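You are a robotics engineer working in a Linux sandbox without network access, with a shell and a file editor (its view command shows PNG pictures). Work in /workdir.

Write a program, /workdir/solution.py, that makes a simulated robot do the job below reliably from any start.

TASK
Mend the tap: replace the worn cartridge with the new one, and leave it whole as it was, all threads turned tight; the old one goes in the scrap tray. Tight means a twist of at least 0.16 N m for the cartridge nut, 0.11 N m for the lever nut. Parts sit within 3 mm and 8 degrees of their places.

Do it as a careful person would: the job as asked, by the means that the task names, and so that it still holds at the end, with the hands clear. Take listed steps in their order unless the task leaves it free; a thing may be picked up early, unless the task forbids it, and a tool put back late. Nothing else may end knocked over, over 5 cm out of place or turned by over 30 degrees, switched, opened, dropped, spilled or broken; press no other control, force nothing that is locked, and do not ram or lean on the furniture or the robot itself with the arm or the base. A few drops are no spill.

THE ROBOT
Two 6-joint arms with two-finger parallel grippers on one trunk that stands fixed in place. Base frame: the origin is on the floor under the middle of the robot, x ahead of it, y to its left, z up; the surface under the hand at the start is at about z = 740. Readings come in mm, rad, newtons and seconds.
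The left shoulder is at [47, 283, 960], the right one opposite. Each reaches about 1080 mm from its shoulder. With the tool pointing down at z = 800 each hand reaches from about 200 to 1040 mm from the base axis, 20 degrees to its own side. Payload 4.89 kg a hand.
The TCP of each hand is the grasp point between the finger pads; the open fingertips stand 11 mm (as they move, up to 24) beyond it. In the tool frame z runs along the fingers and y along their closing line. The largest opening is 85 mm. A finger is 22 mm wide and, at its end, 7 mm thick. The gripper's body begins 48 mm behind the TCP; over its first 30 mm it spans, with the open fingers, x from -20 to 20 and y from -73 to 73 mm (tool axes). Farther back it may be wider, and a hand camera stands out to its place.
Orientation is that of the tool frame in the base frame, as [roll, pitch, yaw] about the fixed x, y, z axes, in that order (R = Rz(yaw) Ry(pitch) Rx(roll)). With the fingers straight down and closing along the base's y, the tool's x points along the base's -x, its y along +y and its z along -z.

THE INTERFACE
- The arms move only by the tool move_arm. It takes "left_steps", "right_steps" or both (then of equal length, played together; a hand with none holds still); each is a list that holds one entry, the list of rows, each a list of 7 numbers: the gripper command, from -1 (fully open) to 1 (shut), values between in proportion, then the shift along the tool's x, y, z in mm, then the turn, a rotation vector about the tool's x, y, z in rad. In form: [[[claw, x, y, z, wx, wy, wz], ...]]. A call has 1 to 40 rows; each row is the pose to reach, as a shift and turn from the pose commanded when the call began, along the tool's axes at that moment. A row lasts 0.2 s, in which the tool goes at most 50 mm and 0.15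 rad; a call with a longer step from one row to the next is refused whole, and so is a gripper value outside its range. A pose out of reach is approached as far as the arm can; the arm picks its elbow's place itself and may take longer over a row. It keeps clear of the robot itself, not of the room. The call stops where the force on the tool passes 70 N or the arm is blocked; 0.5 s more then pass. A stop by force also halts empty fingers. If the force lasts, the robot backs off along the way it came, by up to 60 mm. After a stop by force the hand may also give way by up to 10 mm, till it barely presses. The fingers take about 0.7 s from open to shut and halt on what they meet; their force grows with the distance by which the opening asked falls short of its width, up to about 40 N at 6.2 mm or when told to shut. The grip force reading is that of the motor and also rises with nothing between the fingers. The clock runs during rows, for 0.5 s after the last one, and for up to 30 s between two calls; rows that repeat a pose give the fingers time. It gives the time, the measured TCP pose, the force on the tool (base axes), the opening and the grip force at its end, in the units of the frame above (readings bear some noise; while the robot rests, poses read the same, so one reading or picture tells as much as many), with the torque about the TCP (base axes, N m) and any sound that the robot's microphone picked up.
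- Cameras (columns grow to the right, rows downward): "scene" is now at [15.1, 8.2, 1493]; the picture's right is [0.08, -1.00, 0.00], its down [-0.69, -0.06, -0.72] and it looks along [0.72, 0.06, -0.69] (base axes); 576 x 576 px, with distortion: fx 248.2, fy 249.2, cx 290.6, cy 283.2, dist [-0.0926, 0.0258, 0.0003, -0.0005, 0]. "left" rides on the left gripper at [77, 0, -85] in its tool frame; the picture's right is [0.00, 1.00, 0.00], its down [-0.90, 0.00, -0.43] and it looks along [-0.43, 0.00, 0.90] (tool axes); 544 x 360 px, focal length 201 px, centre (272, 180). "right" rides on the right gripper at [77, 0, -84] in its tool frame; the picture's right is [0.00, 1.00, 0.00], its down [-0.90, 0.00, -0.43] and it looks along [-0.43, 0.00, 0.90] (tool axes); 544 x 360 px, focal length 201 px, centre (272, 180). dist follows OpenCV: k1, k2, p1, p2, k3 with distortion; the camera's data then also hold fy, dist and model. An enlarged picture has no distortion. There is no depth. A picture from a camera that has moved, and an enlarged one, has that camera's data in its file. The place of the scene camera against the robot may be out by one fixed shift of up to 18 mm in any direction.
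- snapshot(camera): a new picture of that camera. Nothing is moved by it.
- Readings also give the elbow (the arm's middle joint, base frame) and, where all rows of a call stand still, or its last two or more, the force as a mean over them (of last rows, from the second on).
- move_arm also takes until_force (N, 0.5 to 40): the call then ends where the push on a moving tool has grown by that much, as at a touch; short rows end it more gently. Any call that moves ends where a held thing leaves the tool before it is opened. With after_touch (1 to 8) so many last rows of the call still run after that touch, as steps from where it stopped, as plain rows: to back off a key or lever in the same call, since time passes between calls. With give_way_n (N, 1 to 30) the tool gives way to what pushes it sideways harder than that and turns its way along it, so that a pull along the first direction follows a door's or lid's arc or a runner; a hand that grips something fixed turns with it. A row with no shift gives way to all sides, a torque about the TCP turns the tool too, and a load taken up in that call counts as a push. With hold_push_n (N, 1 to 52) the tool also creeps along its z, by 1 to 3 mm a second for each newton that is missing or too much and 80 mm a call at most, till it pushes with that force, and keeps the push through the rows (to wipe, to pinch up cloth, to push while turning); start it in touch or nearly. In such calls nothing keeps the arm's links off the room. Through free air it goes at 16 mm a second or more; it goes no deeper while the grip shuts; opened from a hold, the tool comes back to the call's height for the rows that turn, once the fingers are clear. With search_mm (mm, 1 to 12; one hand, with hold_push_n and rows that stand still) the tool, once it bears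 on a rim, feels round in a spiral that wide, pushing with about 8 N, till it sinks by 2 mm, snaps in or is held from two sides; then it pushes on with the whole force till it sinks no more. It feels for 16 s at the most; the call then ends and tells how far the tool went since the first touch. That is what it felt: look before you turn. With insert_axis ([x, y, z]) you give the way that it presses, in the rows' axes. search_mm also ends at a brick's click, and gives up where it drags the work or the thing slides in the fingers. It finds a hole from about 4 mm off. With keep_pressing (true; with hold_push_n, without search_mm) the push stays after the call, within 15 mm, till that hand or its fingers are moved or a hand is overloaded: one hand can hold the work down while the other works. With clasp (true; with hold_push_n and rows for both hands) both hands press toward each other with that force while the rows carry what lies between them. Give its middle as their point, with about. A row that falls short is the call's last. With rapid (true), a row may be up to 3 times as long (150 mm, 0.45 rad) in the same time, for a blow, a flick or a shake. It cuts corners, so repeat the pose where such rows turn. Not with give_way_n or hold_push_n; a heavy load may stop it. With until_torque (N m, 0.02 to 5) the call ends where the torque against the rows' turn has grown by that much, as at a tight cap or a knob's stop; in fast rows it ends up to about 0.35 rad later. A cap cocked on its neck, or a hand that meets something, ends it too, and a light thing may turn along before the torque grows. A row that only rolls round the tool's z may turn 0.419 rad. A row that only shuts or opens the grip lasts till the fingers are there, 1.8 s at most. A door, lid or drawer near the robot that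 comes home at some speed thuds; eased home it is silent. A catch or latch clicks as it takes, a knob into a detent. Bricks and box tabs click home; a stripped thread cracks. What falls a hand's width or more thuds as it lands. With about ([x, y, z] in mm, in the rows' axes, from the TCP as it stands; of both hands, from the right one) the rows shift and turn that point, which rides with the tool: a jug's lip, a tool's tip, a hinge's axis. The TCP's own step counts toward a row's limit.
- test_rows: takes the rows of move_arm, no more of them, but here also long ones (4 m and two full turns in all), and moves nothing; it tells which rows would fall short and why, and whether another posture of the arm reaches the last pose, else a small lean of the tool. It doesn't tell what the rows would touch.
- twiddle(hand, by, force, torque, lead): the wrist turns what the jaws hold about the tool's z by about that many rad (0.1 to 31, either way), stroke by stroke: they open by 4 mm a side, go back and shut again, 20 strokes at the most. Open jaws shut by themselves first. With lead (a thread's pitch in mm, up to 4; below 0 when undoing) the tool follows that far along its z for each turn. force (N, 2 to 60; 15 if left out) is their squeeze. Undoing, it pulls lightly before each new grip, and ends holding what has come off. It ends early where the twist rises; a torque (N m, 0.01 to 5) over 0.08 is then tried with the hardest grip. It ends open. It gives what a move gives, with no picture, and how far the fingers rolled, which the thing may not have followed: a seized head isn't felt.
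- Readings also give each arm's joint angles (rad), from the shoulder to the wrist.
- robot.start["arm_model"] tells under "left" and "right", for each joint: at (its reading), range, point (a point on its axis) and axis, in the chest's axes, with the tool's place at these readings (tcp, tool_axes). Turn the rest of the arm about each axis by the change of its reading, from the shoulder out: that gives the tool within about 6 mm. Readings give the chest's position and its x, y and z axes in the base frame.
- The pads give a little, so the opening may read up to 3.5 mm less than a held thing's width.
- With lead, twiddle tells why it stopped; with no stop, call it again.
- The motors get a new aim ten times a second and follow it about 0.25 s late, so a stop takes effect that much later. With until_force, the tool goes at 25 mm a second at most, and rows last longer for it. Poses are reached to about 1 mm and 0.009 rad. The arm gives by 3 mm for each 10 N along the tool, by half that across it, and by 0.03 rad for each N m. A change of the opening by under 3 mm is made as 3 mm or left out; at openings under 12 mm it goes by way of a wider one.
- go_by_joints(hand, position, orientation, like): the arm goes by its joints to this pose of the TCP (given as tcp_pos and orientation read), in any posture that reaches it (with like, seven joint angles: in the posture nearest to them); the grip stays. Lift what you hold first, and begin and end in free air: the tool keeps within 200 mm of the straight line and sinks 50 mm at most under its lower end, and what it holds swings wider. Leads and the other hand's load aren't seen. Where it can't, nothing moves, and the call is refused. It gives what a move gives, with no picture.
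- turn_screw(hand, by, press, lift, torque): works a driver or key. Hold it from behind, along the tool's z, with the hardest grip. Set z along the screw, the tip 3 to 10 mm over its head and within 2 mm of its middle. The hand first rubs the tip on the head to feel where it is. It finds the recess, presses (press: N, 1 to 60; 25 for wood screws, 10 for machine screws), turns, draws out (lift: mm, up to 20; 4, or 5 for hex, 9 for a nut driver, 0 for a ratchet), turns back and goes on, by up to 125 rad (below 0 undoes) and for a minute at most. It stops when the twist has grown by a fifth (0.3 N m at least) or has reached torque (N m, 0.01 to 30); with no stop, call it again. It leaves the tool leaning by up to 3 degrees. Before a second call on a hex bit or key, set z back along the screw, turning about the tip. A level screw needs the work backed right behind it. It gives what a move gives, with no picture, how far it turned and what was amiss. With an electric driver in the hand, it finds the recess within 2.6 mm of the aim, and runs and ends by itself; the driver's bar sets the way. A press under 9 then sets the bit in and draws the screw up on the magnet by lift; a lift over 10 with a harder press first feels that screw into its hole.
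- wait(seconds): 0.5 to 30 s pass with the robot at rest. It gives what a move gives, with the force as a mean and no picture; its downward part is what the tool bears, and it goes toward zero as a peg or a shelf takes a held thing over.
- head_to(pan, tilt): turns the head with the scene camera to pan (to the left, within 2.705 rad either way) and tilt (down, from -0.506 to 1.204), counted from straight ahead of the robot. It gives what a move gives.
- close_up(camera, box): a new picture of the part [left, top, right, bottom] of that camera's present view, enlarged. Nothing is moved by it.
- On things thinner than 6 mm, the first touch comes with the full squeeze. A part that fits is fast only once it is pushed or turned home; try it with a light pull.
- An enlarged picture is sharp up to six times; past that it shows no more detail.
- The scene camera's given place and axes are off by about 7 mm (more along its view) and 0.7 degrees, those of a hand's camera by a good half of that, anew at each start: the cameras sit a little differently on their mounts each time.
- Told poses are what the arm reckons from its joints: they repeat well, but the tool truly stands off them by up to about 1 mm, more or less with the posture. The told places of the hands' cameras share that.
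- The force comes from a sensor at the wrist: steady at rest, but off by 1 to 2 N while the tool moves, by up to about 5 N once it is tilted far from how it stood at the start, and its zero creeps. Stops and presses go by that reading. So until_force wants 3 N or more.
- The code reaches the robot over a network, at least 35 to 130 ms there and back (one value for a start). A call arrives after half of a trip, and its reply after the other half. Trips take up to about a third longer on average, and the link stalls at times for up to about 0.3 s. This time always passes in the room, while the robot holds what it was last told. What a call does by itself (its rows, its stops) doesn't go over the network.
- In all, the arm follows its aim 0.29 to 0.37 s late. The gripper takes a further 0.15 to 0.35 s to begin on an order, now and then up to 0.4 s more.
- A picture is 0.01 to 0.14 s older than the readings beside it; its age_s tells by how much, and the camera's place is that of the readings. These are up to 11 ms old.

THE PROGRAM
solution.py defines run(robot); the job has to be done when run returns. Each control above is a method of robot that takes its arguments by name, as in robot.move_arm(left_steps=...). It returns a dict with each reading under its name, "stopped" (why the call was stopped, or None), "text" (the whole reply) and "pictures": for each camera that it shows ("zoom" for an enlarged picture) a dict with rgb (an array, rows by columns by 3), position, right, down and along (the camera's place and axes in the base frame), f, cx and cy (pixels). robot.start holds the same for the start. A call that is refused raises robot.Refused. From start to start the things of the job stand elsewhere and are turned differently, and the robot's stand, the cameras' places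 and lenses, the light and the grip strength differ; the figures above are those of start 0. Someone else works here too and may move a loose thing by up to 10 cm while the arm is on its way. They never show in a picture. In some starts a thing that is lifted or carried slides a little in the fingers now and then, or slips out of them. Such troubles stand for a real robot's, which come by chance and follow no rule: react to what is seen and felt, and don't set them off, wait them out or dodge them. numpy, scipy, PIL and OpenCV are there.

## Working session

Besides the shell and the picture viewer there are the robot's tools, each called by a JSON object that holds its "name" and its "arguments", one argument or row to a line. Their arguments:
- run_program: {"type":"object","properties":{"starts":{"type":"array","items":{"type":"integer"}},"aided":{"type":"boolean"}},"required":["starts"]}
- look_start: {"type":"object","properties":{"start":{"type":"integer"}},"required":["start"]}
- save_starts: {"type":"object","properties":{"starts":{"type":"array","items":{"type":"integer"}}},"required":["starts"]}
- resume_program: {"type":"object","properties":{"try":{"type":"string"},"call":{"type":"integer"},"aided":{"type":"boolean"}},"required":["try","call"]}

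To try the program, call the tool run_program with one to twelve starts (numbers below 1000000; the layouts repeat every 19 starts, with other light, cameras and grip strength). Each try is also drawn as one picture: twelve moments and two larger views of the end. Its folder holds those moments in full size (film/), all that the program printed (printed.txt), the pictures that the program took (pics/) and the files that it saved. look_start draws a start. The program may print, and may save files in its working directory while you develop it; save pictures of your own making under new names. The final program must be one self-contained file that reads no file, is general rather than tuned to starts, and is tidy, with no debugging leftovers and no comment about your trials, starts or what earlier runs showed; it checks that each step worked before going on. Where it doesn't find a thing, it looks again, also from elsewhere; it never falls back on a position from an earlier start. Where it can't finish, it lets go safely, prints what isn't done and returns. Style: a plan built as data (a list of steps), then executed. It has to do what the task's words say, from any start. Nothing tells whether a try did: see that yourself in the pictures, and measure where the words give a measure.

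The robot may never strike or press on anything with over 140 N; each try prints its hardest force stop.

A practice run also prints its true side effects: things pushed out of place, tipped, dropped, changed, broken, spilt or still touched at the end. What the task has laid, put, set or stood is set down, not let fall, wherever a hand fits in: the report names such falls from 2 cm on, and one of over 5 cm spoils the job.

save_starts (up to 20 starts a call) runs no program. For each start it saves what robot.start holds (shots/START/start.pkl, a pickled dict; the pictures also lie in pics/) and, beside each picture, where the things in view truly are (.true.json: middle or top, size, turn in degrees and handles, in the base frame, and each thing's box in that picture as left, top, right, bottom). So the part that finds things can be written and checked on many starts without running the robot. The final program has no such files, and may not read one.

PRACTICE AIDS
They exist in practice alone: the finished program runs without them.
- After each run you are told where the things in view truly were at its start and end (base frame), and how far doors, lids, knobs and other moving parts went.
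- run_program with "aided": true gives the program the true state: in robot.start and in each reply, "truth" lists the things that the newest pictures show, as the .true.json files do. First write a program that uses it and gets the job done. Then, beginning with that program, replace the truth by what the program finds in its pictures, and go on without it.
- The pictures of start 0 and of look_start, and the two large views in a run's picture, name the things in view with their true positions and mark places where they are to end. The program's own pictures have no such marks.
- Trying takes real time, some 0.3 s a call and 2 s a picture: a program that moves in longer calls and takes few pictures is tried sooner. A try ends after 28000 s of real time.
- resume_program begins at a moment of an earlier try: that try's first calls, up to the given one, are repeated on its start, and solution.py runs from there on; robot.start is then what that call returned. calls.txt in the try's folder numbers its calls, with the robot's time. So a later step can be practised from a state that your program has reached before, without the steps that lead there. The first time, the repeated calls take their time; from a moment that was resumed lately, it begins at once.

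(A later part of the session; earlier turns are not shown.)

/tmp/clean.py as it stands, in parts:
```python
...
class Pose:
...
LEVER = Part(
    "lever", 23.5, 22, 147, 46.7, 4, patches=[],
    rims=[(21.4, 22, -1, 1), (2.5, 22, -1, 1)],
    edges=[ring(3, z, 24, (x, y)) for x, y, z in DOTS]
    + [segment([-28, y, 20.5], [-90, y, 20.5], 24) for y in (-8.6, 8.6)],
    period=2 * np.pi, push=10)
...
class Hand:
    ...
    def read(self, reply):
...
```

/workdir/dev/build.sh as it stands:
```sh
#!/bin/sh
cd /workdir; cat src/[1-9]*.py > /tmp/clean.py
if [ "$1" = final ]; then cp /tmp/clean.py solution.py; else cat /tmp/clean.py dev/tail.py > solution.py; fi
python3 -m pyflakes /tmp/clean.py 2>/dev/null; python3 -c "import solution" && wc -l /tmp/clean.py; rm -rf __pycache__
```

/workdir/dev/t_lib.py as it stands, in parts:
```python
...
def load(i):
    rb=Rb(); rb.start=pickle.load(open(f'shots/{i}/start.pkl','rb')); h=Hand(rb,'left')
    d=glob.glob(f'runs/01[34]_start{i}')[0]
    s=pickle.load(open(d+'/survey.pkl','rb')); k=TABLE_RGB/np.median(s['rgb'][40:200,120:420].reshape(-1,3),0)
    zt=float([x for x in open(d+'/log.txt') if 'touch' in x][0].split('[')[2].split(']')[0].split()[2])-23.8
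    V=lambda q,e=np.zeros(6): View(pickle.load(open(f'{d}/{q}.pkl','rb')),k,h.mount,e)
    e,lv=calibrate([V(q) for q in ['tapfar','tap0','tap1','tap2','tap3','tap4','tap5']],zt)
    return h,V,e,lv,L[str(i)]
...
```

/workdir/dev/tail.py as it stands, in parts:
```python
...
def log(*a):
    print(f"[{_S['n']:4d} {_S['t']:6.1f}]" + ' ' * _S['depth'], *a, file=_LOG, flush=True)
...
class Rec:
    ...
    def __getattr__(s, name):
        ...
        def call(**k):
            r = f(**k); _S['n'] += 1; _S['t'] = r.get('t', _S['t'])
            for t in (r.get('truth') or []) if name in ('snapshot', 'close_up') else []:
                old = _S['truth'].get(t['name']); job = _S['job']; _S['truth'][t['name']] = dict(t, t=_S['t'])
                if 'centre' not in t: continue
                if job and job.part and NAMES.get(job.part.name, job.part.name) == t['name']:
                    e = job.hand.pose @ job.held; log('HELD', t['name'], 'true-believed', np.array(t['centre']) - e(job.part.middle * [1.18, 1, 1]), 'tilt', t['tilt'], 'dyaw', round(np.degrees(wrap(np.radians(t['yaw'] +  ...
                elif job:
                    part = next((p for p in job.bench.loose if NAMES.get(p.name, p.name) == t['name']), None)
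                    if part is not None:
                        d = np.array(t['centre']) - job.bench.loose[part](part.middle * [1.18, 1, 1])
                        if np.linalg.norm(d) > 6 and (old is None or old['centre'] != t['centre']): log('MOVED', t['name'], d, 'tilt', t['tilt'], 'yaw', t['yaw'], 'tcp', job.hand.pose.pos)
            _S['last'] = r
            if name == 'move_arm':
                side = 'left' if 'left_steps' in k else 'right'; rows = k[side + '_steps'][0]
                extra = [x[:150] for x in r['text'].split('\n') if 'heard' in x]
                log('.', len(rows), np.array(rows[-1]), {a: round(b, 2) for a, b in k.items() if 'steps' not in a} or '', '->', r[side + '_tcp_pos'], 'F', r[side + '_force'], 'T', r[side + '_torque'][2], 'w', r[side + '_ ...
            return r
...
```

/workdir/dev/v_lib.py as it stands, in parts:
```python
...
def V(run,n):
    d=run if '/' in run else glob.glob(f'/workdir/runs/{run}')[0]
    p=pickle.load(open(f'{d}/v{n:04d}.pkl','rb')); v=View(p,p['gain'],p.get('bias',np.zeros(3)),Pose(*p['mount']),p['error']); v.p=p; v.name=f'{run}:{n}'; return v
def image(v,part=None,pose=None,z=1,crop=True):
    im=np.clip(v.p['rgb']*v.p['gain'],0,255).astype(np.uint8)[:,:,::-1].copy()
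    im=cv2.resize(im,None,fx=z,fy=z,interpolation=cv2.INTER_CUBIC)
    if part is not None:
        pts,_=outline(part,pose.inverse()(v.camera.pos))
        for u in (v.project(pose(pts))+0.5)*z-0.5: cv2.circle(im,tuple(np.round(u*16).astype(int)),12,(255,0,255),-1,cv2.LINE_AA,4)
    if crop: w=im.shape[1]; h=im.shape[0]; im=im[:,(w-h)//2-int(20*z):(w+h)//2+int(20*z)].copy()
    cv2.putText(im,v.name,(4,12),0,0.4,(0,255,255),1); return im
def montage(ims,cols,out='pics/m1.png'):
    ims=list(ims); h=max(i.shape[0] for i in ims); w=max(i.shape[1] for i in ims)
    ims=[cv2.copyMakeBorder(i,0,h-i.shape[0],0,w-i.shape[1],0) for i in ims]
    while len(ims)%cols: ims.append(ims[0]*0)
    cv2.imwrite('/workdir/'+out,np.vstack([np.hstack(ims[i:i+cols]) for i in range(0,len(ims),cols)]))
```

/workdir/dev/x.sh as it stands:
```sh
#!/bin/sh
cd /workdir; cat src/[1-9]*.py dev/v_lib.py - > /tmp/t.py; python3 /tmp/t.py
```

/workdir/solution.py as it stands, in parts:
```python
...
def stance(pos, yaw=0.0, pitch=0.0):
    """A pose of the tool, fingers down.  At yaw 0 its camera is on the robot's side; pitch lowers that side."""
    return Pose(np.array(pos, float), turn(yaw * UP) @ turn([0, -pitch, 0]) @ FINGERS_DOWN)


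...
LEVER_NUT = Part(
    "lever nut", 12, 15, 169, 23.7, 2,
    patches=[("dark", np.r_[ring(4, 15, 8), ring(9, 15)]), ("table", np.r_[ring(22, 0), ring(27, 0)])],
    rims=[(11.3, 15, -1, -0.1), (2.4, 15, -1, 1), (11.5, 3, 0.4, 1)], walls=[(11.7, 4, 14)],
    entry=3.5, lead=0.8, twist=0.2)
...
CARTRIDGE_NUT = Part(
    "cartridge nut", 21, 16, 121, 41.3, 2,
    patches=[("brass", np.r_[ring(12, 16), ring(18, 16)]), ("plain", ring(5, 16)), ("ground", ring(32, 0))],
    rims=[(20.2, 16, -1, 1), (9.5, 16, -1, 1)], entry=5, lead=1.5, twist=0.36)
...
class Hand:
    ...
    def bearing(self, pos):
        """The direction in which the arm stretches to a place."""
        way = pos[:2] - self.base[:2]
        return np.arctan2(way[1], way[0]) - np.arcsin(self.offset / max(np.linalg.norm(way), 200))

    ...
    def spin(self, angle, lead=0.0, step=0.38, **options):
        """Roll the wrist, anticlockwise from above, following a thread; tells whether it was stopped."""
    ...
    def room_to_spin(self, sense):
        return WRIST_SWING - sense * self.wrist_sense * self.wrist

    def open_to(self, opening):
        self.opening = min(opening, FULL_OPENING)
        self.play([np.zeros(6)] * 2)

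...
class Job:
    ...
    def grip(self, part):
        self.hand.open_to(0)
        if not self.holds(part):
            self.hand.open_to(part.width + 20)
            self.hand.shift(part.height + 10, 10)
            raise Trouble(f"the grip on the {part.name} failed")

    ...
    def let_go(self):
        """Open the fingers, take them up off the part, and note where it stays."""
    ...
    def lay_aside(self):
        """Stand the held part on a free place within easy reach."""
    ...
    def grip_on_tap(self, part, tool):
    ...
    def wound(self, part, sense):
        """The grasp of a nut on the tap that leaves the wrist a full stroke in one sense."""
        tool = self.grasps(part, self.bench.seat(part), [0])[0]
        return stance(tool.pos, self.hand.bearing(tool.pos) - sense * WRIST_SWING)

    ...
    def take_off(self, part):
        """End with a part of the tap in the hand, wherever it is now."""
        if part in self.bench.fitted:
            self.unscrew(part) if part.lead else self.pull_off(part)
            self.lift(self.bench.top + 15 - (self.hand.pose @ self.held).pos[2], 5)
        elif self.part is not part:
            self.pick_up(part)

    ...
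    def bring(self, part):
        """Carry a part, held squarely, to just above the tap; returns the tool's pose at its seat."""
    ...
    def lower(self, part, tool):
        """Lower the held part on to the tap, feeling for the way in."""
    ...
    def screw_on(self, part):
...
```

View /workdir/runs/019_start7/film.png

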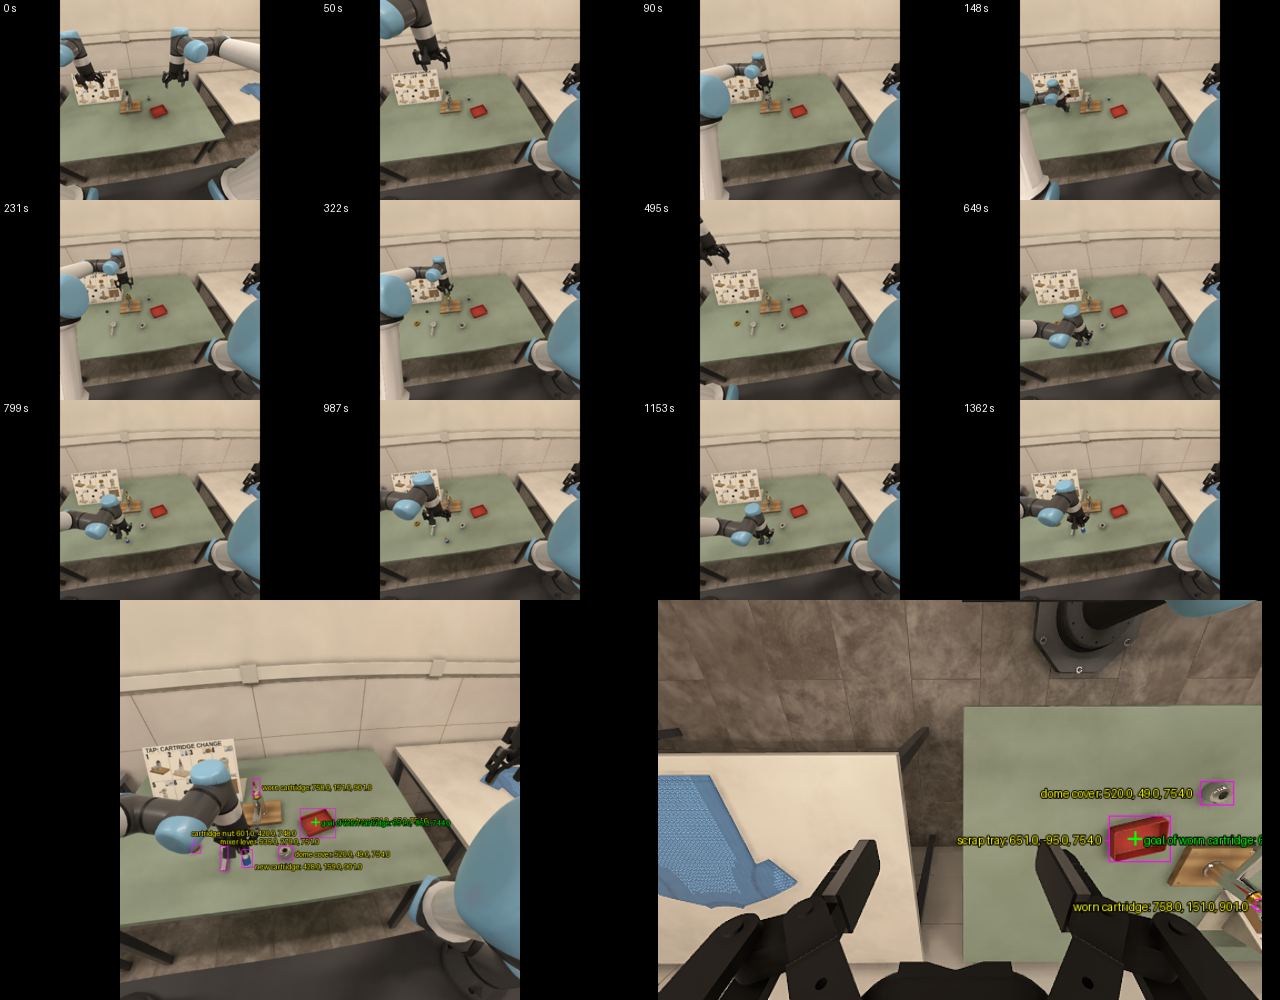

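```bash
cd /workdir; awk '/> lower  cartridge nut/{f=1} f' runs/019_start8/log.txt | grep ' \. ' | head -24 | sed -e 's/  */ /g' | cut -c1-210; echo; awk '/> lower  cartridge nut/{f=1} f' runs/019_start8/log.txt | grep ' \. ' | sed -n '25,90p' | sed -e 's/.* T \([-0-9.]*\) .*/\1/' | tr '\n' ' '; echo; tail -12 runs/019_start7/log.txt | sed -e 's/  */ /g' | cut -c1-200
```

```text
[ 235 445.7] . 2 [ 1. 0.25 -0.01 0.15 -0. 0. 0. ] -> [650.1, 201.0, 953.9] F [-0.5, -0.1, -0.6] T 0.01 w 40.5 q 2.754 
[ 236 453.1] . 39 [ 1. 0.15 0.06 74.7 0. 0. 0. ] {'until_force': 4.0} -> [651.3, 200.6, 894.4] F [-0.2, 0.4, 0.0] T 0.02 w 40.5 q 2.754 stopped in row 34 (left hand): the force on the tool changed by as much as
[ 237 454.5] . 3 [ 1. -0.01 -0. -3. 0. 0. 0. ] -> [651.2, 200.5, 897.7] F [-0.3, 0.0, -0.6] T 0.02 w 40.5 q 2.754 
[ 238 455.8] . 2 [ 1. 0.04 -0.21 0. -0. 0. 0. ] -> [650.8, 200.6, 897.3] F [-0.1, 0.7, -0.8] T 0.0 w 40.5 q 2.742 
[ 239 457.3] . 11 [ 1. -0.08 -0.03 18.15 0. 0. 0. ] {'until_force': 4.0} -> [651.0, 200.6, 894.7] F [0.4, 0.5, 0.5] T 0.0 w 40.5 q 2.742 stopped in row 5 (left hand): the force on the tool changed by as much as
[ 240 458.8] . 3 [ 1. 0.02 0. -3. 0. 0. 0. ] -> [650.9, 200.7, 897.8] F [-0.6, 0.0, -1.1] T 0.01 w 40.5 q 2.742 
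[ 241 460.0] . 2 [ 1. -1.25 0.56 -0.01 0. -0.01 -0.01] -> [650.5, 200.6, 897.8] F [2.4, -0.2, -0.4] T 0.01 w 40.5 q 2.754 
[ 242 461.9] . 11 [ 1. 0.02 0.01 18.55 0. 0. 0. ] {'until_force': 4.0} -> [650.4, 200.7, 890.4] F [1.4, -0.3, -1.9] T 0.04 w 40.5 q 2.754 stopped in row 6 (left hand): the force on the tool changed by as much a
[ 243 463.1] . 2 [1. 0. 0. 1. 0. 0. 0.] -> [650.3, 200.7, 890.4] F [3.2, -0.3, -0.9] T 0.03 w 40.5 q 2.754 
[ 244 471.8] . 39 [ 1. -0. -0. 1.31 -0. -0. 5.5 ] {'until_torque': 0.14} -> [650.5, 200.5, 889.0] F [4.3, -0.4, -1.0] T 0.05 w 40.5 q -2.751 
[ 245 473.4] . 2 [-0.25 0. 0. 0. 0. 0. 0. ] -> [649.2, 200.6, 888.8] F [0.0, 0.5, -0.2] T 0.03 w 54.1 q -2.751 
[ 246 477.4] . 16 [-0.25 0. 0. -0. 0. 0. -5.5 ] -> [649.1, 200.6, 888.7] F [0.1, 0.3, -0.3] T 0.02 w 54.1 q 2.751 
[ 247 480.0] . 2 [1. 0. 0. 0. 0. 0. 0.] -> [649.4, 201.1, 889.0] F [0.5, 3.4, 0.0] T 0.01 w 42.1 q 2.751 
[ 248 489.0] . 39 [ 1. -0. -0. 1.31 -0. -0. 5.5 ] {'until_torque': 0.14} -> [649.4, 200.3, 887.8] F [-0.5, 1.8, -0.4] T 0.06 w 42.1 q -2.751 
[ 249 490.7] . 2 [-0.25 0. 0. 0. 0. 0. 0. ] -> [649.4, 200.3, 887.8] F [-0.2, 0.0, -0.7] T 0.03 w 53.1 q -2.752 
[ 250 494.7] . 16 [-0.25 0. 0. -0. 0. 0. -5.5 ] -> [649.3, 200.4, 887.8] F [0.2, 0.4, -0.5] T 0.02 w 53.1 q 2.752 
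[ 251 497.2] . 2 [1. 0. 0. 0. 0. 0. 0.] -> [649.8, 201.2, 888.1] F [-0.7, 3.2, -0.4] T 0.0 w 40.5 q 2.752 
[ 252 506.7] . 39 [ 1. -0. -0. 1.31 -0. -0. 5.5 ] {'until_torque': 0.14} -> [649.5, 200.5, 886.8] F [0.3, 1.0, 0.2] T 0.06 w 40.5 q -2.749 
[ 253 508.3] . 2 [-0.25 0. 0. 0. 0. 0. 0. ] -> [649.5, 200.5, 886.8] F [0.2, 0.5, 0.3] T 0.02 w 54.1 q -2.749 
[ 254 512.4] . 16 [-0.25 0. 0. -0. 0. 0. -5.5 ] -> [649.4, 200.6, 886.9] F [0.4, 0.4, -0.2] T 0.01 w 54.1 q 2.749 
[ 255 514.7] . 2 [1. 0. 0. 0. 0. 0. 0.] -> [649.8, 201.0, 887.0] F [0.1, 1.6, 2.4] T 0.02 w 42.1 q 2.749 
[ 256 519.4] . 39 [ 1. -0. -0. 1.31 -0. -0. 5.5 ] {'until_torque': 0.14} -> [651.1, 200.8, 886.5] F [-0.6, 0.4, 1.1] T -0.01 w 42.1 q 0.658 stopped in row 16 (left hand): the torque grew by the amount asked; th
[ 257 521.1] . 2 [-0.25 0. 0. 0. 0. 0. 0. ] -> [651.1, 200.8, 886.5] F [-0.6, 0.8, -0.7] T 0.01 w 53.1 q 0.668 
[ 258 523.4] . 2 [1. 0. 0. 0. 0. 0. 0.] -> [651.1, 200.8, 886.6] F [-0.1, 0.3, -0.5] T 0.0 w 42.1 q 0.668 

0.05 0.05 0.06 0.05 0.05 0.05 0.05 0.06 0.06 0.06 0.07 0.06 0.05 0.06 0.05 0.05 0.03 0.05 0.05 0.05 0.04 0.03 0.04 0.04 0.06 0.06 0.03 0.05 0.06 0.05 0.04 -0.02 0.05 -0.02 0.0 0.04 0.01 -0.02 0.03 -0.02 0.05 -0.03 -0.01 0.02 0.04 0.05 0.05 0.06 0.06 0.05 0.05 0.07 0.06 0.06 0.06 0.06 0.06 0.05 0.06 0.05 0.08 0.07 0.05 0.07 0.08 0.13 
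[1005 1357.2] < see_held = [P([ 4.89 0.02 83.92] y0.1 t16.9),0.34,5.86] 
[1005 1357.2] > lay_aside 
[1005 1357.2] > set_down P([430.25 160.03 811.3 ] y0.1 t0.1)
[1005 1357.2] > travel P([430.25 160.03 851.3 ] y0.1 t0.1)
[1006 1360.7] . 12 [ 1. 318.67 11.64 16.93 0. -0.01 0. ] -> [433.0, 159.1, 933.6] F [0.7, 0.5, 0.0] T -0.01 w 8.1 q 0.316 
[1006 1360.7] ! TROUBLE travel the arm fell short
[1006 1360.7] ! TROUBLE set_down the arm fell short
[1006 1360.7] ! TROUBLE lay_aside the arm fell short
[1006 1360.7] ! TROUBLE bring the arm fell short
[1006 1360.7] ! TROUBLE fit the arm fell short
[1006 1360.7] > take_stock 
[1007 1361.9] . 2 [1. 0. 0. 0. 0. 0. 0.] -> [433.1, 159.2, 933.6] F [0.6, 0.8, -0.2] T -0.01 w 8.1 q 0.316 
```

```bash
cd /workdir; for s in 1 3 5 8 9 10 11; do echo "S$s"; grep -E "< see_held" runs/019_start$s/log.txt | sed -e 's/.*),\([0-9.]*\),\([0-9.]*\)\].*/\1,\2/' | tr '\n' ' '; echo;  grep -E "HELD" runs/019_start$s/log.txt | sed -e 's/.*HELD //' -e 's/true-believed//' -e 's/  */ /g' | awk '{ if ($0 !~ /tilt [012] /) print }'; awk '/> lower/{n=0; name=$(NF-4) $(NF-5)} /until_force/{n++} /> (screw_on|press_home)/{printf "%d ", n}' runs/019_start$s/log.txt; echo; done
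```

```text
S1
0.97,0.43 0.31,5.19 0.98,0.66 1.00,0.68 0.60,0.66 0.62,0.64 0.58,0.51 0.66,0.42 0.61,1.01 0.62,1.78 0.66,0.55 0.54,0.48 0.86,0.38 0.99,0.37 1.00,0.53 1.00,0.12 0.86,0.23 0.83,0.28 0.94,0.33 0.95,0.07 
mixer lever [ -1.4 0.66 -13.88] tilt 3 dyaw 0.1
worn cartridge [-0.93 -0.43 -0.37] tilt 9 dyaw 0.3
1 1 1 2 1 
S3
1.00,0.39 0.80,0.73 0.96,0.89 0.96,0.17 0.51,0.91 0.50,0.60 0.46,1.10 0.49,0.63 0.47,0.32 0.55,0.75 0.56,0.69 0.46,0.52 0.48,0.60 0.82,0.74 0.96,0.06 1.00,0.25 1.00,0.16 0.80,0.39 0.73,0.29 0.92,0.38 0.96,0.03 
1 1 1 6 1 
S5
1.00,0.36 0.81,0.96 0.98,0.69 0.99,0.38 0.58,0.87 0.52,0.17 0.59,0.63 0.88,0.21 0.96,0.10 1.00,0.36 1.00,0.19 0.66,0.77 0.76,0.37 0.93,0.50 0.97,0.04 
1 3 1 1 1 
S8
0.95,0.77 0.80,0.96 0.91,0.81 0.94,0.31 0.56,1.61 0.60,0.85 0.55,0.09 0.86,0.36 0.93,0.08 0.91,0.36 0.88,0.16 0.96,0.08 1.00,0.48 1.00,0.14 0.83,0.45 0.80,0.11 0.92,0.23 0.98,0.14 
1 3 1 1 1 1 
S9
0.99,0.52 0.86,0.97 0.96,0.53 0.98,0.41 0.61,1.08 0.58,0.58 0.60,0.31 0.88,0.15 0.97,0.04 1.00,0.33 1.00,0.10 0.87,0.42 0.85,0.05 0.92,0.21 0.94,0.05 
1 1 1 2 1 
S10
0.99,0.61 0.74,0.92 1.00,0.88 0.96,0.75 0.59,0.98 0.56,0.27 0.53,0.46 0.90,0.44 0.96,0.11 1.00,0.25 0.98,0.21 0.80,0.74 0.71,0.20 0.95,0.34 0.93,0.04 
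worn cartridge [-0.89 -0.07 0.5 ] tilt 9 dyaw 0.5
1 3 1 3 1 
S11
0.98,0.81 0.83,0.51 1.00,0.75 0.99,0.74 0.66,1.06 0.61,0.65 0.63,0.65 0.50,0.91 0.58,0.72 0.55,0.45 0.57,0.41 0.60,0.66 0.90,0.28 0.97,0.07 1.00,0.37 1.00,0.13 0.73,0.57 0.81,0.16 0.90,0.63 0.98,0.04 
worn cartridge [ 0.51 0.66 -1.12] tilt 9 dyaw -0.9
1 3 1 1 1 
```

```bash
cd /workdir; grep -n -B12 -A8 "HELD mixer lever.*-13.88" runs/019_start1/log.txt | sed -e 's/  */ /g' | cut -c1-170; grep -m2 "HELD worn" runs/019_start9/log.txt | cut -c1-60;  dev/x.sh <<'EOF'
def nums(run,pat): return [int(re.match(r'\[\s*(\d+)',l)[1]) for l in open(f'runs/{run}/log.txt') if re.search(pat,l)]
ims=[]
n=nums('019_start1','HELD mixer lever.*-13.88')[0]; v=V('019_start1',n); ims.append(image(v,LEVER,v.tool@Pose(*v.p['held'])))
for r in ('019_start9','019_start3'):
    n=nums(r,'HELD worn')[-1]; v=V(r,n); ims.append(image(v))
n=nums('019_start9','HELD new')[0]; v=V('019_start9',n); ims.append(image(v))
for pat in ('HELD lever nut','HELD dome','HELD cartridge nut','HELD mixer lever'):
    n=nums('019_start9',pat)[0]; v=V('019_start9',n); ims.append(image(v))
montage(ims,4)
EOF
```

```text
136-[ 101 165.3] . 2 [1. 0. 0. 0. 0. 0. 0.] -> [800.4, 250.8, 912.5] F [-0.1, 0.0, 0.4] T 0.01 w 46.8 q 0.047 
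137-[ 101 165.3] > take lever P([ 0.23 -0.64 25.4 ] y0.1 t0.1)
138-[ 101 165.3] > lift 20 2
139-[ 102 168.3] . 11 [ 1. -0.02 -0.02 -20. 0. 0. 0. ] -> [800.1, 251.0, 932.8] F [-0.1, 0.2, -1.5] T -0.01 w 46.8 q 0.047 
140-[ 102 168.3] > lift 25.70 5
141-[ 103 170.4] . 7 [ 1. -0.03 -0.02 -25.7 0. 0. 0. ] -> [800.3, 250.7, 958.2] F [0.1, -0.1, -1.3] T 0.0 w 46.8 q 0.047 
142-[ 103 170.4] > lay_aside 
143-[ 103 170.4] > set_down P([620.23 380.68 765.5 ] y-0.0 t0.1)
144-[ 103 170.4] > travel P([620.23 380.68 805.5 ] y-0.0 t0.1)
145-[ 104 173.2] . 9 [ 1. 180.14 129.97 2.43 -0. 0. -0. ] -> [620.5, 381.0, 956.2] F [0.3, -0.1, -1.0] T 0.0 w 46.8 q -0.169 
146-[ 105 175.3] . 7 [ 1. -0.24 -0.43 150.35 0. -0. 0. ] -> [620.1, 380.9, 806.1] F [0.0, -0.1, -0.5] T 0.01 w 46.8 q -0.169 
147-[ 105 175.3] > see_held P([ 0.23 -0.64 25.4 ] y0.1 t0.1)
148:[ 106 175.3] HELD mixer lever true-believed [ -1.4 0.66 -13.88] tilt 3 dyaw 0.1
149-[ 106 175.3] < fit_held lever V106 P([ 0.23 -0.64 25.4 ] y0.1 t0.1) = [P([-10.17 0.14 31.03] y0.1 t11.5),0.31] TRUE@175 c[583.0, 381.0, 778.0] z[764.0, 791.0] y-90.0 
150-[ 106 175.3] < see_held = [P([-10.17 0.14 31.03] y0.1 t11.5),0.31,5.19] 
151-[ 107 177.8] . 8 [ 1. -0.08 -0.05 30.3 0. 0. 0. ] {'until_force': 5} -> [620.9, 381.2, 777.9] F [0.1, 0.1, 1.1] T 0.02 w 46.8 q -0.169 stopped in row 8 (left hand): t
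152-[ 108 179.6] . 8 [ 1. -0.06 -0.04 12.4 0. 0. 0. ] {'until_force': 15} -> [621.0, 381.1, 777.8] F [0.2, 0.0, 1.1] T -0.01 w 46.8 q -0.166 stopped in row 6 (left hand):
153-[ 108 179.6] > let_go 
154-[ 108 179.6] > over_tap 
155-[ 108 179.6] < over_tap = False 
156-[ 109 181.1] . 2 [-0.52 0. 0. 0. 0. 0. 0. ] -> [619.8, 380.8, 777.9] F [0.2, 0.1, 0.5] T 0.01 w 65.2 q -0.171 
[ 175  323.4]   HELD worn cartridge true-believed [-0.58  0.
[ 178  326.8]    HELD worn cartridge true-believed [-0.32  0
```

View /workdir/pics/m1.png

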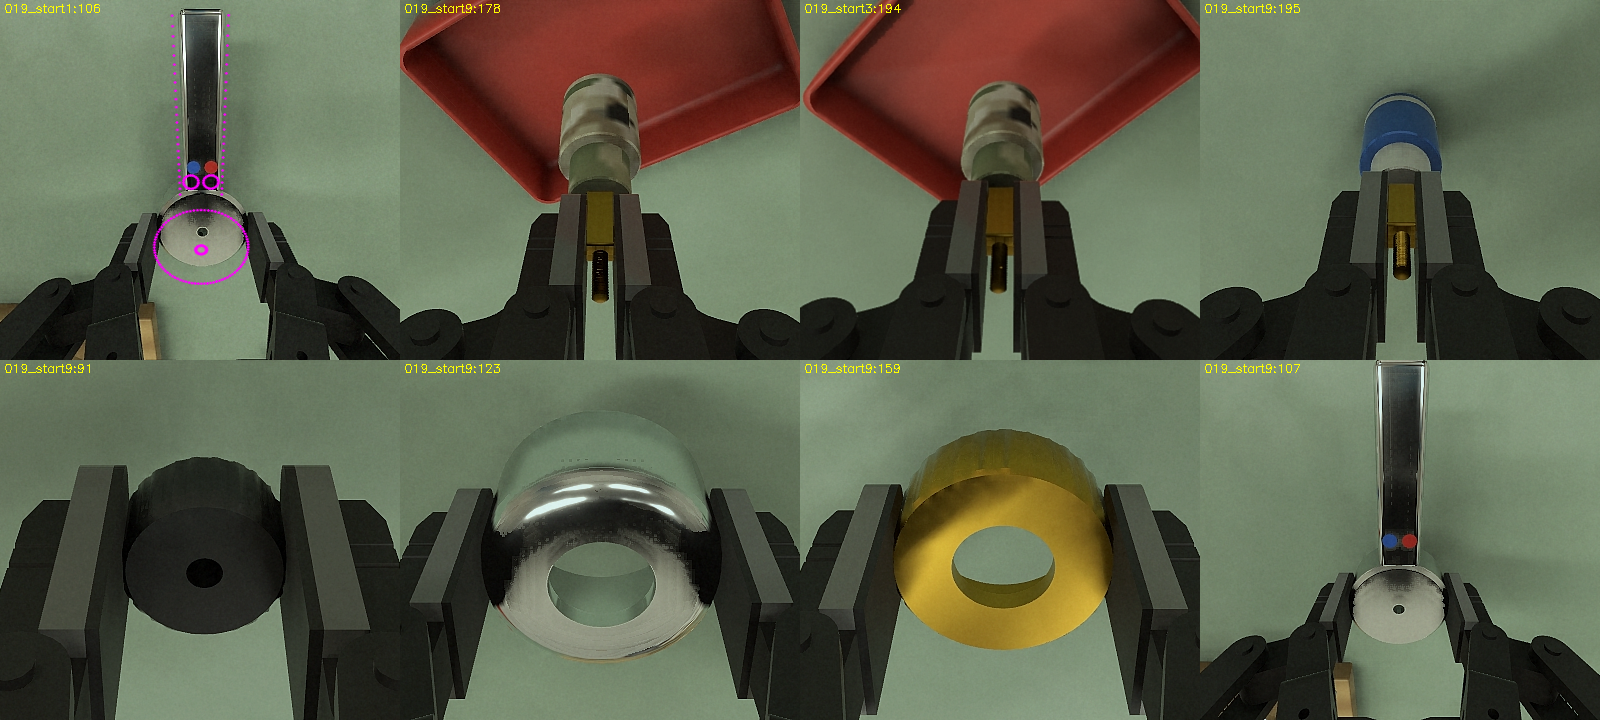

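```bash
cd /workdir; python3 - <<'EOF'
import re,glob
for d in sorted(glob.glob('runs/019_*'))+['runs/017_start4','runs/017_start6','runs/017_start13']:
    L=open(d+'/log.txt').read().split('\n')
    for i,l in enumerate(L):
        if '> tighten' in l:
            T=[]
            for m in L[i+1:]:
                if 'let_go' in m or 'TROUBLE' in m: break
                k=re.search(r' T (\S+)',m)
                if k: T.append(k[1])
            z=re.search(r'-> \[.*?, .*?, (.*?)\]',L[i-1])[1]
            print(d[5:],l.split('tighten')[1][:12],z,' '.join(T[:26]))
    for i,l in enumerate(L):
        if re.search('heard',l) and not re.search('pop|snap',l): print('   ',l[-100:])
EOF
```

```text
019_start1   cartridge  884.8 0.0 -0.03 0.03 0.04 0.03 0.04 0.02 0.18 0.6
019_start1   lever nut 933.6 0.0 0.05 0.06 0.07 0.1 0.12 0.11 0.09 0.14 0.14 0.13 0.09 0.15 0.15 0.16 0.16 0.19 0.22
019_start10   cartridge  884.3 0.0 -0.01 0.02 0.03 -0.03 0.04 0.0 -0.04 0.03 0.1 0.46
019_start10   lever nut 933.6 0.0 0.0 0.01 0.06 0.06 0.08 0.08 0.1 0.05 0.13 0.11 0.1 0.14 0.16 0.15 0.13 0.16 0.18 0.15 0.22
019_start11   cartridge  885.9 -0.01 0.0 0.01 0.01 0.03 0.01 0.12 0.16 0.15 0.18 0.11 0.1 0.07 0.39
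019_start11   lever nut 934.5 -0.01 0.06 -0.06 0.02 0.06 0.1 0.06 0.08 0.1 0.08 0.07 0.11 0.14 0.08 0.11 0.2
019_start3   cartridge  884.1 -0.01 -0.04 0.01 0.23 0.14 0.12 0.31 0.23 0.3 0.33 0.39
019_start3   lever nut 933.0 0.0 -0.02 0.01 0.01 0.0 0.13 0.13 0.12 0.06 0.06 0.1 0.11 0.11 0.13 0.18 0.12 0.22
019_start5   cartridge  883.9 0.0 0.0 0.27 0.21 0.28 0.31 0.29 0.41
019_start5   lever nut 933.4 0.0 -0.04 0.02 0.05 0.0 0.04 0.03 0.05 0.02 0.09 0.12 0.07 0.16 0.09 0.13 0.14 0.13 0.21
019_start8   cartridge  886.5 0.01 0.0 0.05 0.05 0.06 0.05 0.05 0.05 0.05 0.06 0.06 0.06 0.07 0.06 0.05 0.06 0.05 0.05 0.03 0.05 0.05 0.05 0.04 0.03 0.04 0.04
019_start8   cartridge  885.6 0.02 0.01 0.06 0.05 0.05 0.06 0.06 0.06 0.06 0.05 0.18 0.52
019_start8   lever nut 934.4 0.02 -0.04 0.07 0.11 0.13 0.07 0.1 0.19 0.18 0.19 0.2 0.1 0.21 0.13 0.23
019_start9   cartridge  885.1 -0.02 -0.02 0.49
019_start9   lever nut 934.3 0.0 0.02 0.03 0.05 0.04 -0.03 -0.01 0.05 -0.02 0.14 0.09 0.05 0.15 0.1 0.15 0.05 0.17 0.09 0.15 0.02 0.07 0.09 0.22
017_start4   cartridge  884.9 -0.02 0.02 0.22 0.26 0.18 0.3 0.32 0.28 0.49
017_start4   lever nut 935.0 0.0 -0.04 0.12 0.09 0.06 0.15 0.12 0.12 0.12 0.15 0.16 0.1 0.24
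017_start6   cartridge  885.3 0.02 0.02 0.28 0.27 0.28 0.3 0.31 0.05 0.05 0.06 0.06 0.06 0.05 0.04 0.05 -0.02 0.07 0.0 0.06 0.64
017_start6   lever nut 935.0 0.02 0.01 0.05 0.05 0.08 0.11 0.17 0.1 0.19 0.14 0.15 0.16 0.19 0.17 0.2 0.15 0.23
017_start13   cartridge  886.0 0.01 0.0 0.24 0.25 0.27 0.28 0.27 0.3 0.29 0.31 0.32 0.33 0.31 0.32 0.04 0.05 0.06 0.07 0.06 0.05 0.05 0.04 0.03 0.04 0.03 0.05
017_start13   lever nut 937.3 0.01 -0.01 0.07 0.08 0.08 0.16 0.14 0.15 0.14 0.18 0.13 0.15 0.19 0.21 0.22
```

```bash
cd /workdir; dev/x.sh <<'EOF'
for d in sorted(glob.glob('runs/019_*'))+['runs/017_start4','runs/017_start6','runs/017_start13']:
    seq=[]
    for f in sorted(glob.glob(d+'/v*.pkl')):
        p=pickle.load(open(f,'rb'))
        for t in p['truth'] or []:
            if t['name']=='cartridge nut' and t['centre'][2]>850 and t['centre'][2]<880:
                s=(t['yaw'],t['foot_top_z'],t['centre'][:2])
                if not seq or seq[-1][1]!=s: seq.append((f[-8:-4],s))
    print(d[5:],seq)
print(t)
EOF
awk '/> tighten  cartridge nut/{f=1} /let_go/{f=0} f' runs/017_start13/log.txt | grep ' \. ' | sed -e 's/.*-> //' | awk 'NR%2==1' | cut -c1-80 | head -40
```

```text
019_start1 [('0332', (-152.0, [861.0, 877.0], [800.0, 250.0]))]
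019_start10 [('0288', (-153.0, [861.0, 877.0], [850.0, 150.0]))]
019_start11 [('0334', (173.0, [861.0, 877.0], [800.0, 150.0]))]
019_start3 [('0346', (154.0, [861.0, 877.0], [700.0, 50.0]))]
019_start5 [('0272', (167.0, [861.0, 877.0], [700.0, 50.0]))]
019_start7 []
019_start8 [('0435', (174.0, [861.0, 877.0], [650.0, 200.0]))]
019_start9 [('0272', (-156.0, [861.0, 877.0], [750.0, 50.0]))]
017_start4 [('0300', (-179.0, [861.0, 877.0], [850.0, 200.0]))]
017_start6 [('0315', (-135.0, [861.0, 877.0], [700.0, 50.0]))]
017_start13 [('0320', (-148.0, [861.0, 877.0], [850.0, 200.0]))]
{'name': 'scrap', 'top': [700.0, 109.0, 744.0], 'size': [124.0, 94.0], 'yaw': 35.0}
[851.1, 200.8, 886.0] F [0.6, 1.1, -0.8] T 0.01 w 54.0 q 0.618  
[851.1, 200.8, 886.1] F [0.9, 0.9, -0.8] T 0.24 w 40.7 q 0.606  
[851.1, 200.8, 886.0] F [0.5, 0.0, -1.1] T 0.27 w 40.7 q 0.569  
[851.1, 200.8, 886.0] F [0.5, 0.3, -0.9] T 0.27 w 40.7 q 0.532  
[851.1, 200.8, 885.9] F [1.1, 0.4, -1.0] T 0.29 w 40.7 q 0.497  
[851.1, 200.7, 885.9] F [-0.2, 0.3, -0.5] T 0.32 w 40.7 q 0.461  
[851.2, 200.7, 885.9] F [0.9, 0.2, -0.5] T 0.31 w 40.7 q 0.429  
[851.2, 200.7, 885.8] F [0.8, 0.3, -0.7] T 0.04 w 40.7 q 0.386  
[851.2, 200.6, 885.8] F [1.1, 0.4, 0.1] T 0.06 w 40.7 q 0.349  
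[851.2, 200.6, 885.8] F [0.5, 0.3, -0.7] T 0.06 w 40.7 q 0.316  
[851.2, 200.6, 885.8] F [0.6, 0.7, 0.2] T 0.05 w 40.7 q 0.278  
[851.2, 200.5, 885.8] F [0.2, 0.3, -0.2] T 0.03 w 40.7 q 0.241  
[851.2, 200.5, 885.8] F [0.3, -0.1, -0.4] T 0.03 w 40.7 q 0.208  
[851.1, 200.5, 885.8] F [2.0, -1.8, -0.6] T 0.05 w 40.7 q 0.169  
[851.1, 200.4, 885.8] F [2.0, -1.6, -0.8] T 0.04 w 40.7 q 0.134  
[851.1, 200.4, 885.8] F [2.4, -1.8, -0.6] T 0.06 w 40.3 q 0.101  
[851.1, 200.4, 885.7] F [1.6, -2.0, -1.0] T 0.03 w 40.3 q 0.061  
[851.3, 200.1, 885.8] F [1.8, -2.5, -0.6] T 0.05 w 40.3 q 0.028  
[851.3, 200.1, 885.8] F [0.9, -2.2, -0.1] T 0.05 w 40.3 q -0.007  
[851.3, 200.1, 885.8] F [1.1, -1.9, -0.7] T 0.04 w 40.3 q -0.042  
[851.2, 200.0, 885.8] F [1.8, -2.1, -0.7] T 0.05 w 40.3 q -0.082  
[851.2, 200.0, 885.8] F [1.6, -2.0, -0.5] T 0.07 w 40.3 q -0.117  
```

```bash
cd /workdir; cat > dev/exp_thread.py <<'EOF'

def true_of(job, name):
    job.hand.robot.snapshot(camera='left'); t = _S['truth'].get(name)
    return t and (t['yaw'], t['foot_top_z'][0])
def sweep(job, part, step, count, limit):
    hand = job.hand; out = []
    for k in range(count):
        hand.spin(step); out.append(hand.twist)
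        if abs(hand.twist) > limit and len(out) > 1 and abs(out[-2]) > limit: break
    print(part.name, step, np.round(out, 2).tolist(), 'w', hand.width, true_of(job, part.name))
def probe(job, part, limit):
    hand = job.hand; tool = job.wound(part, 1)
    job.grip_on_tap(part, stance(tool.pos, hand.bearing(tool.pos)))
    print('start', true_of(job, part.name))
    sweep(job, part, 0.04, 20, 5)
    sweep(job, part, -0.04, 60, limit)
    sweep(job, part, 0.04, 25, 5)
    job.let_go()
def again(job, part, limit):
    hand = job.hand
    job.take_off(part); job.lay_aside()
    tool = job.bring(part); job.lower(part, tool); job.screw_on(part)
    print('stop', true_of(job, part.name), hand.wrist)
    hand.open_to(part.width + 12); hand.spin(hand.room_to_spin(1) - 1); job.grip(part)
    print('regrip', true_of(job, part.name))
    sweep(job, part, -0.04, 90, limit)
    sweep(job, part, 0.04, 25, 5)
    job.let_go()
PLAN = PLAN[:2] + [("a", probe, LEVER_NUT, 0.3), ("a", again, LEVER_NUT, 0.3)] + PLAN[4:7] + [("b", probe, CARTRIDGE_NUT, 0.6), ("b", again, CARTRIDGE_NUT, 0.6)]
EOF
dev/build.sh; cat dev/exp_thread.py >> solution.py
```

```text
1187 /tmp/clean.py
```

{"name": "run_program", "arguments": {
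  "starts": [3,13],
  "aided": true
}}

```text
start 3: the program ran to its end; ended at 887 s after 540 calls; force stops 0; side effects: none; picture: runs/020_start3/film.png
truly, at the start (base frame, mm): new cartridge middle [808.0, 1.0, 778.0], turned -121.0 degrees; mixer lever middle [664.0, 50.0, 898.0], turned -90.0 degrees; dome cover middle [700.0, 50.0, 870.0], turned -90.0 degrees; lever nut middle [700.0, 50.0, 916.0], turned -90.0 degrees; scrap top [710.0, -230.0, 744.0], turned -90.0 degrees; scrap tray middle [710.0, -230.0, 754.0], turned -90.0 degrees
truly, at the end (base frame, mm): new cartridge middle [808.0, 1.0, 778.0], turned -121.0 degrees; mixer lever middle [486.0, -80.0, 751.0], turned -90.0 degrees; cartridge nut middle [700.0, 50.0, 869.0], turned -37.0 degrees; dome cover middle [520.0, 179.0, 754.0], turned -90.0 degrees; lever nut middle [701.0, 260.0, 747.0], turned 3.0 degrees; worn cartridge middle [700.0, 50.0, 880.0], turned -90.0 degrees; scrap top [710.0, -230.0, 744.0], turned -90.0 degrees; scrap tray middle [710.0, -230.0, 754.0], turned -90.0 degrees
start (-90.0, 909.0)
lever nut 0.04 [-0.09, -0.06, -0.06, -0.02, -0.02, -0.01, -0.04, 0.02, -0.03, 0.0, 0.02, 0.04, 0.01, 0.0, 0.0, 0.01, 0.0, 0.0, 0.02, -0.01] w 23.7 (-45.0, 909.0)
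lever nut -0.04 [-0.01, 0.02, 0.0, 0.02, 0.0, 0.0, -0.01, 0.01, 0.02, 0.0, 0.02, -0.01, 0.04, 0.05, 0.04, 0.01, 0.03, 0.02, -0.01, 0.07, 0.18, 0.16, 0.24, 0.23, 0.22, 0.13, 0.34, 0.26, 0.28, 0.29, 0.4, 0.35] w 23.7 (-117.0, 909.0)
lever nut 0.04 [-0.17, -0.24, -0.32, -0.3, -0.18, -0.17, -0.28, -0.29, -0.08, -0.22, -0.05, -0.19, -0.12, -0.04, -0.09, 0.01, -0.07, -0.06, -0.05, -0.06, -0.03, -0.01, 0.0, -0.01, 0.0] w 23.2 (-67.0, 909.0)
a: the lever nut is no longer where it was seen
stop (-156.0, 909.0) -0.442
regrip (-156.0, 909.0)
lever nut -0.04 [0.06, 0.07, 0.1, 0.08, 0.08, 0.15, 0.12, 0.18, 0.15, 0.12, 0.19, 0.16, 0.13, 0.22, 0.25, 0.24, 0.25, 0.27, 0.33, 0.35] w 23.2 (172.0, 909.0)
lever nut 0.04 [-0.33, -0.24, -0.24, -0.18, -0.14, -0.17, -0.15, -0.1, -0.1, -0.1, -0.1, -0.09, -0.05, -0.03, -0.03, 0.0, -0.01, -0.02, -0.05, -0.04, -0.02, -0.01, -0.01, -0.01, 0.02] w 23.2 (-134.0, 909.0)
start (-90.0, 861.0)
cartridge nut 0.04 [-0.04, -0.28, -0.26, -0.27, -0.26, -0.23, -0.2, -0.18, -0.14, -0.12, -0.08, -0.06, -0.05, -0.04, -0.02, -0.02, -0.02, -0.01, -0.01, -0.05] w 40.8 (-47.0, 861.0)
cartridge nut -0.04 [0.04, 0.02, 0.06, 0.04, 0.04, 0.02, 0.07, 0.1, 0.14, 0.15, 0.17, 0.22, 0.22, 0.26, 0.28, 0.32, 0.3, 0.31, 0.66, 1.07] w 40.8 (-90.0, 861.0)
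cartridge nut 0.04 [0.09, -0.28, -0.26, -0.24, -0.26, -0.21, -0.17, -0.18, -0.14, -0.14, -0.08, -0.06, -0.05, -0.02, -0.05, 0.02, -0.02, -0.01, -0.03, -0.02, -0.01, -0.01, 0.01, 0.0, -0.03] w 40.8 (-36.0, 861.0)
stop (-79.0, 861.0) 0.576
regrip (-79.0, 861.0)
cartridge nut -0.04 [0.22, 0.27, 0.3, 0.3, 0.29, 0.32, 0.78, 0.72] w 41.6 (-93.0, 861.0)
cartridge nut 0.04 [-0.29, -0.3, -0.27, -0.23, -0.24, -0.2, -0.19, -0.17, -0.13, -0.09, -0.08, -0.06, -0.04, -0.02, -0.02, -0.02, -0.02, -0.02, -0.01, -0.04, -0.01, -0.03, -0.03, -0.02, -0.01] w 41.6 (-37.0, 861.0)
The tap is mended.
t 887.3 calls 540

start 13: the program ran to its end; ended at 885 s after 521 calls; force stops 0; side effects: none; picture: runs/020_start13/film.png
truly, at the start (base frame, mm): new cartridge middle [957.0, 122.0, 778.0], turned -23.0 degrees; mixer lever middle [814.0, 200.0, 898.0], turned -90.0 degrees; dome cover middle [850.0, 200.0, 870.0], turned -90.0 degrees; lever nut middle [850.0, 200.0, 916.0], turned -90.0 degrees; scrap top [700.0, 109.0, 744.0], turned 35.0 degrees
truly, at the end (base frame, mm): new cartridge middle [957.0, 122.0, 778.0], turned -23.0 degrees; mixer lever middle [634.0, 331.0, 751.0], turned -91.0 degrees; cartridge nut middle [850.0, 200.0, 869.0], turned -15.0 degrees; dome cover middle [550.0, 198.0, 754.0], turned -90.0 degrees; worn cartridge middle [850.0, 200.0, 880.0], turned -90.0 degrees; scrap top [700.0, 109.0, 744.0], turned 35.0 degrees; scrap tray middle [700.0, 109.0, 754.0], turned 35.0 degrees
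start (-90.0, 909.0)
lever nut 0.04 [-0.1, -0.08, -0.08, -0.03, 0.02, 0.02, 0.02, 0.0, 0.01, -0.01, -0.02, 0.02, 0.01, 0.0, 0.01, 0.0, -0.01, -0.01, -0.03, 0.01] w 23.6 (-40.0, 909.0)
lever nut -0.04 [0.0, 0.01, 0.02, 0.02, 0.0, -0.01, 0.03, 0.02, 0.01, -0.01, 0.03, 0.04, 0.01, 0.04, 0.04, 0.05, 0.02, 0.02, 0.04, 0.09, 0.06, 0.05, 0.16, 0.16, 0.19, 0.23, 0.19, 0.25, 0.21, 0.18, 0.29, 0.27, 0.3, 0.33, 0.34] w 23.2 (-113.0, 909.0)
lever nut 0.04 [-0.21, -0.24, -0.28, -0.27, -0.2, -0.12, -0.13, -0.19, -0.14, -0.08, -0.04, -0.11, -0.09, -0.02, -0.05, -0.05, 0.01, 0.01, -0.02, 0.0, 0.0, 0.0, -0.02, -0.01, 0.0] w 23.2 (-60.0, 909.0)
stop (-138.0, 909.0) -0.459
regrip (-138.0, 909.0)
lever nut -0.04 [0.12, 0.13, 0.12, 0.15, 0.13, 0.19, 0.21, 0.18, 0.23, 0.28, 0.26, 0.24, 0.3, 0.33, 0.35] w 23.2 (-162.0, 909.0)
lever nut 0.04 [-0.12, -0.25, -0.2, -0.21, -0.25, -0.15, -0.13, -0.16, -0.14, -0.1, -0.12, -0.09, -0.05, -0.05, -0.05, -0.03, -0.01, -0.01, -0.04, 0.01, 0.0, -0.01, -0.02, -0.01, 0.02] w 23.2 (-105.0, 909.0)
start (-90.0, 861.0)
cartridge nut 0.04 [-0.29, -0.29, -0.26, -0.24, -0.19, -0.02, -0.16, -0.14, -0.11, -0.08, -0.06, -0.02, -0.03, -0.03, -0.02, -0.03, -0.01, -0.03, -0.02, -0.01] w 41.4 (-44.0, 861.0)
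cartridge nut -0.04 [0.07, 0.04, 0.06, 0.07, 0.05, 0.04, 0.05, 0.06, 0.09, 0.11, 0.14, 0.16, 0.17, 0.05, 0.04, 0.21, 0.05, 0.03, 0.26, 0.28, 0.32, 0.3, 0.29, 0.47, 0.74, 0.78] w 41.0 (-90.0, 861.0)
cartridge nut 0.04 [0.0, -0.25, -0.26, -0.25, -0.23, -0.22, -0.18, -0.02, -0.15, -0.12, -0.1, -0.07, -0.05, -0.01, -0.01, -0.01, -0.01, 0.0, -0.01, -0.01, 0.0, -0.01, -0.02, -0.02, -0.01] w 40.7 (-37.0, 861.0)
stop (-50.0, 861.0) 0.681
regrip (-50.0, 861.0)
cartridge nut -0.04 [0.2, 0.24, 0.26, 0.25, 0.17, 0.03, 0.27, 0.28, 0.29, 0.32, 0.3, 0.56, 0.86, 0.8] w 41.0 (-68.0, 861.0)
cartridge nut 0.04 [-0.02, -0.28, -0.26, -0.26, -0.27, -0.25, -0.19, -0.19, -0.14, -0.13, -0.09, -0.08, -0.05, -0.04, -0.02, -0.02, -0.01, -0.02, -0.01, 0.01, -0.01, 0.0, -0.03, -0.01, -0.03] w 40.7 (-15.0, 861.0)
The tap is mended.
t 885.2 calls 521
```

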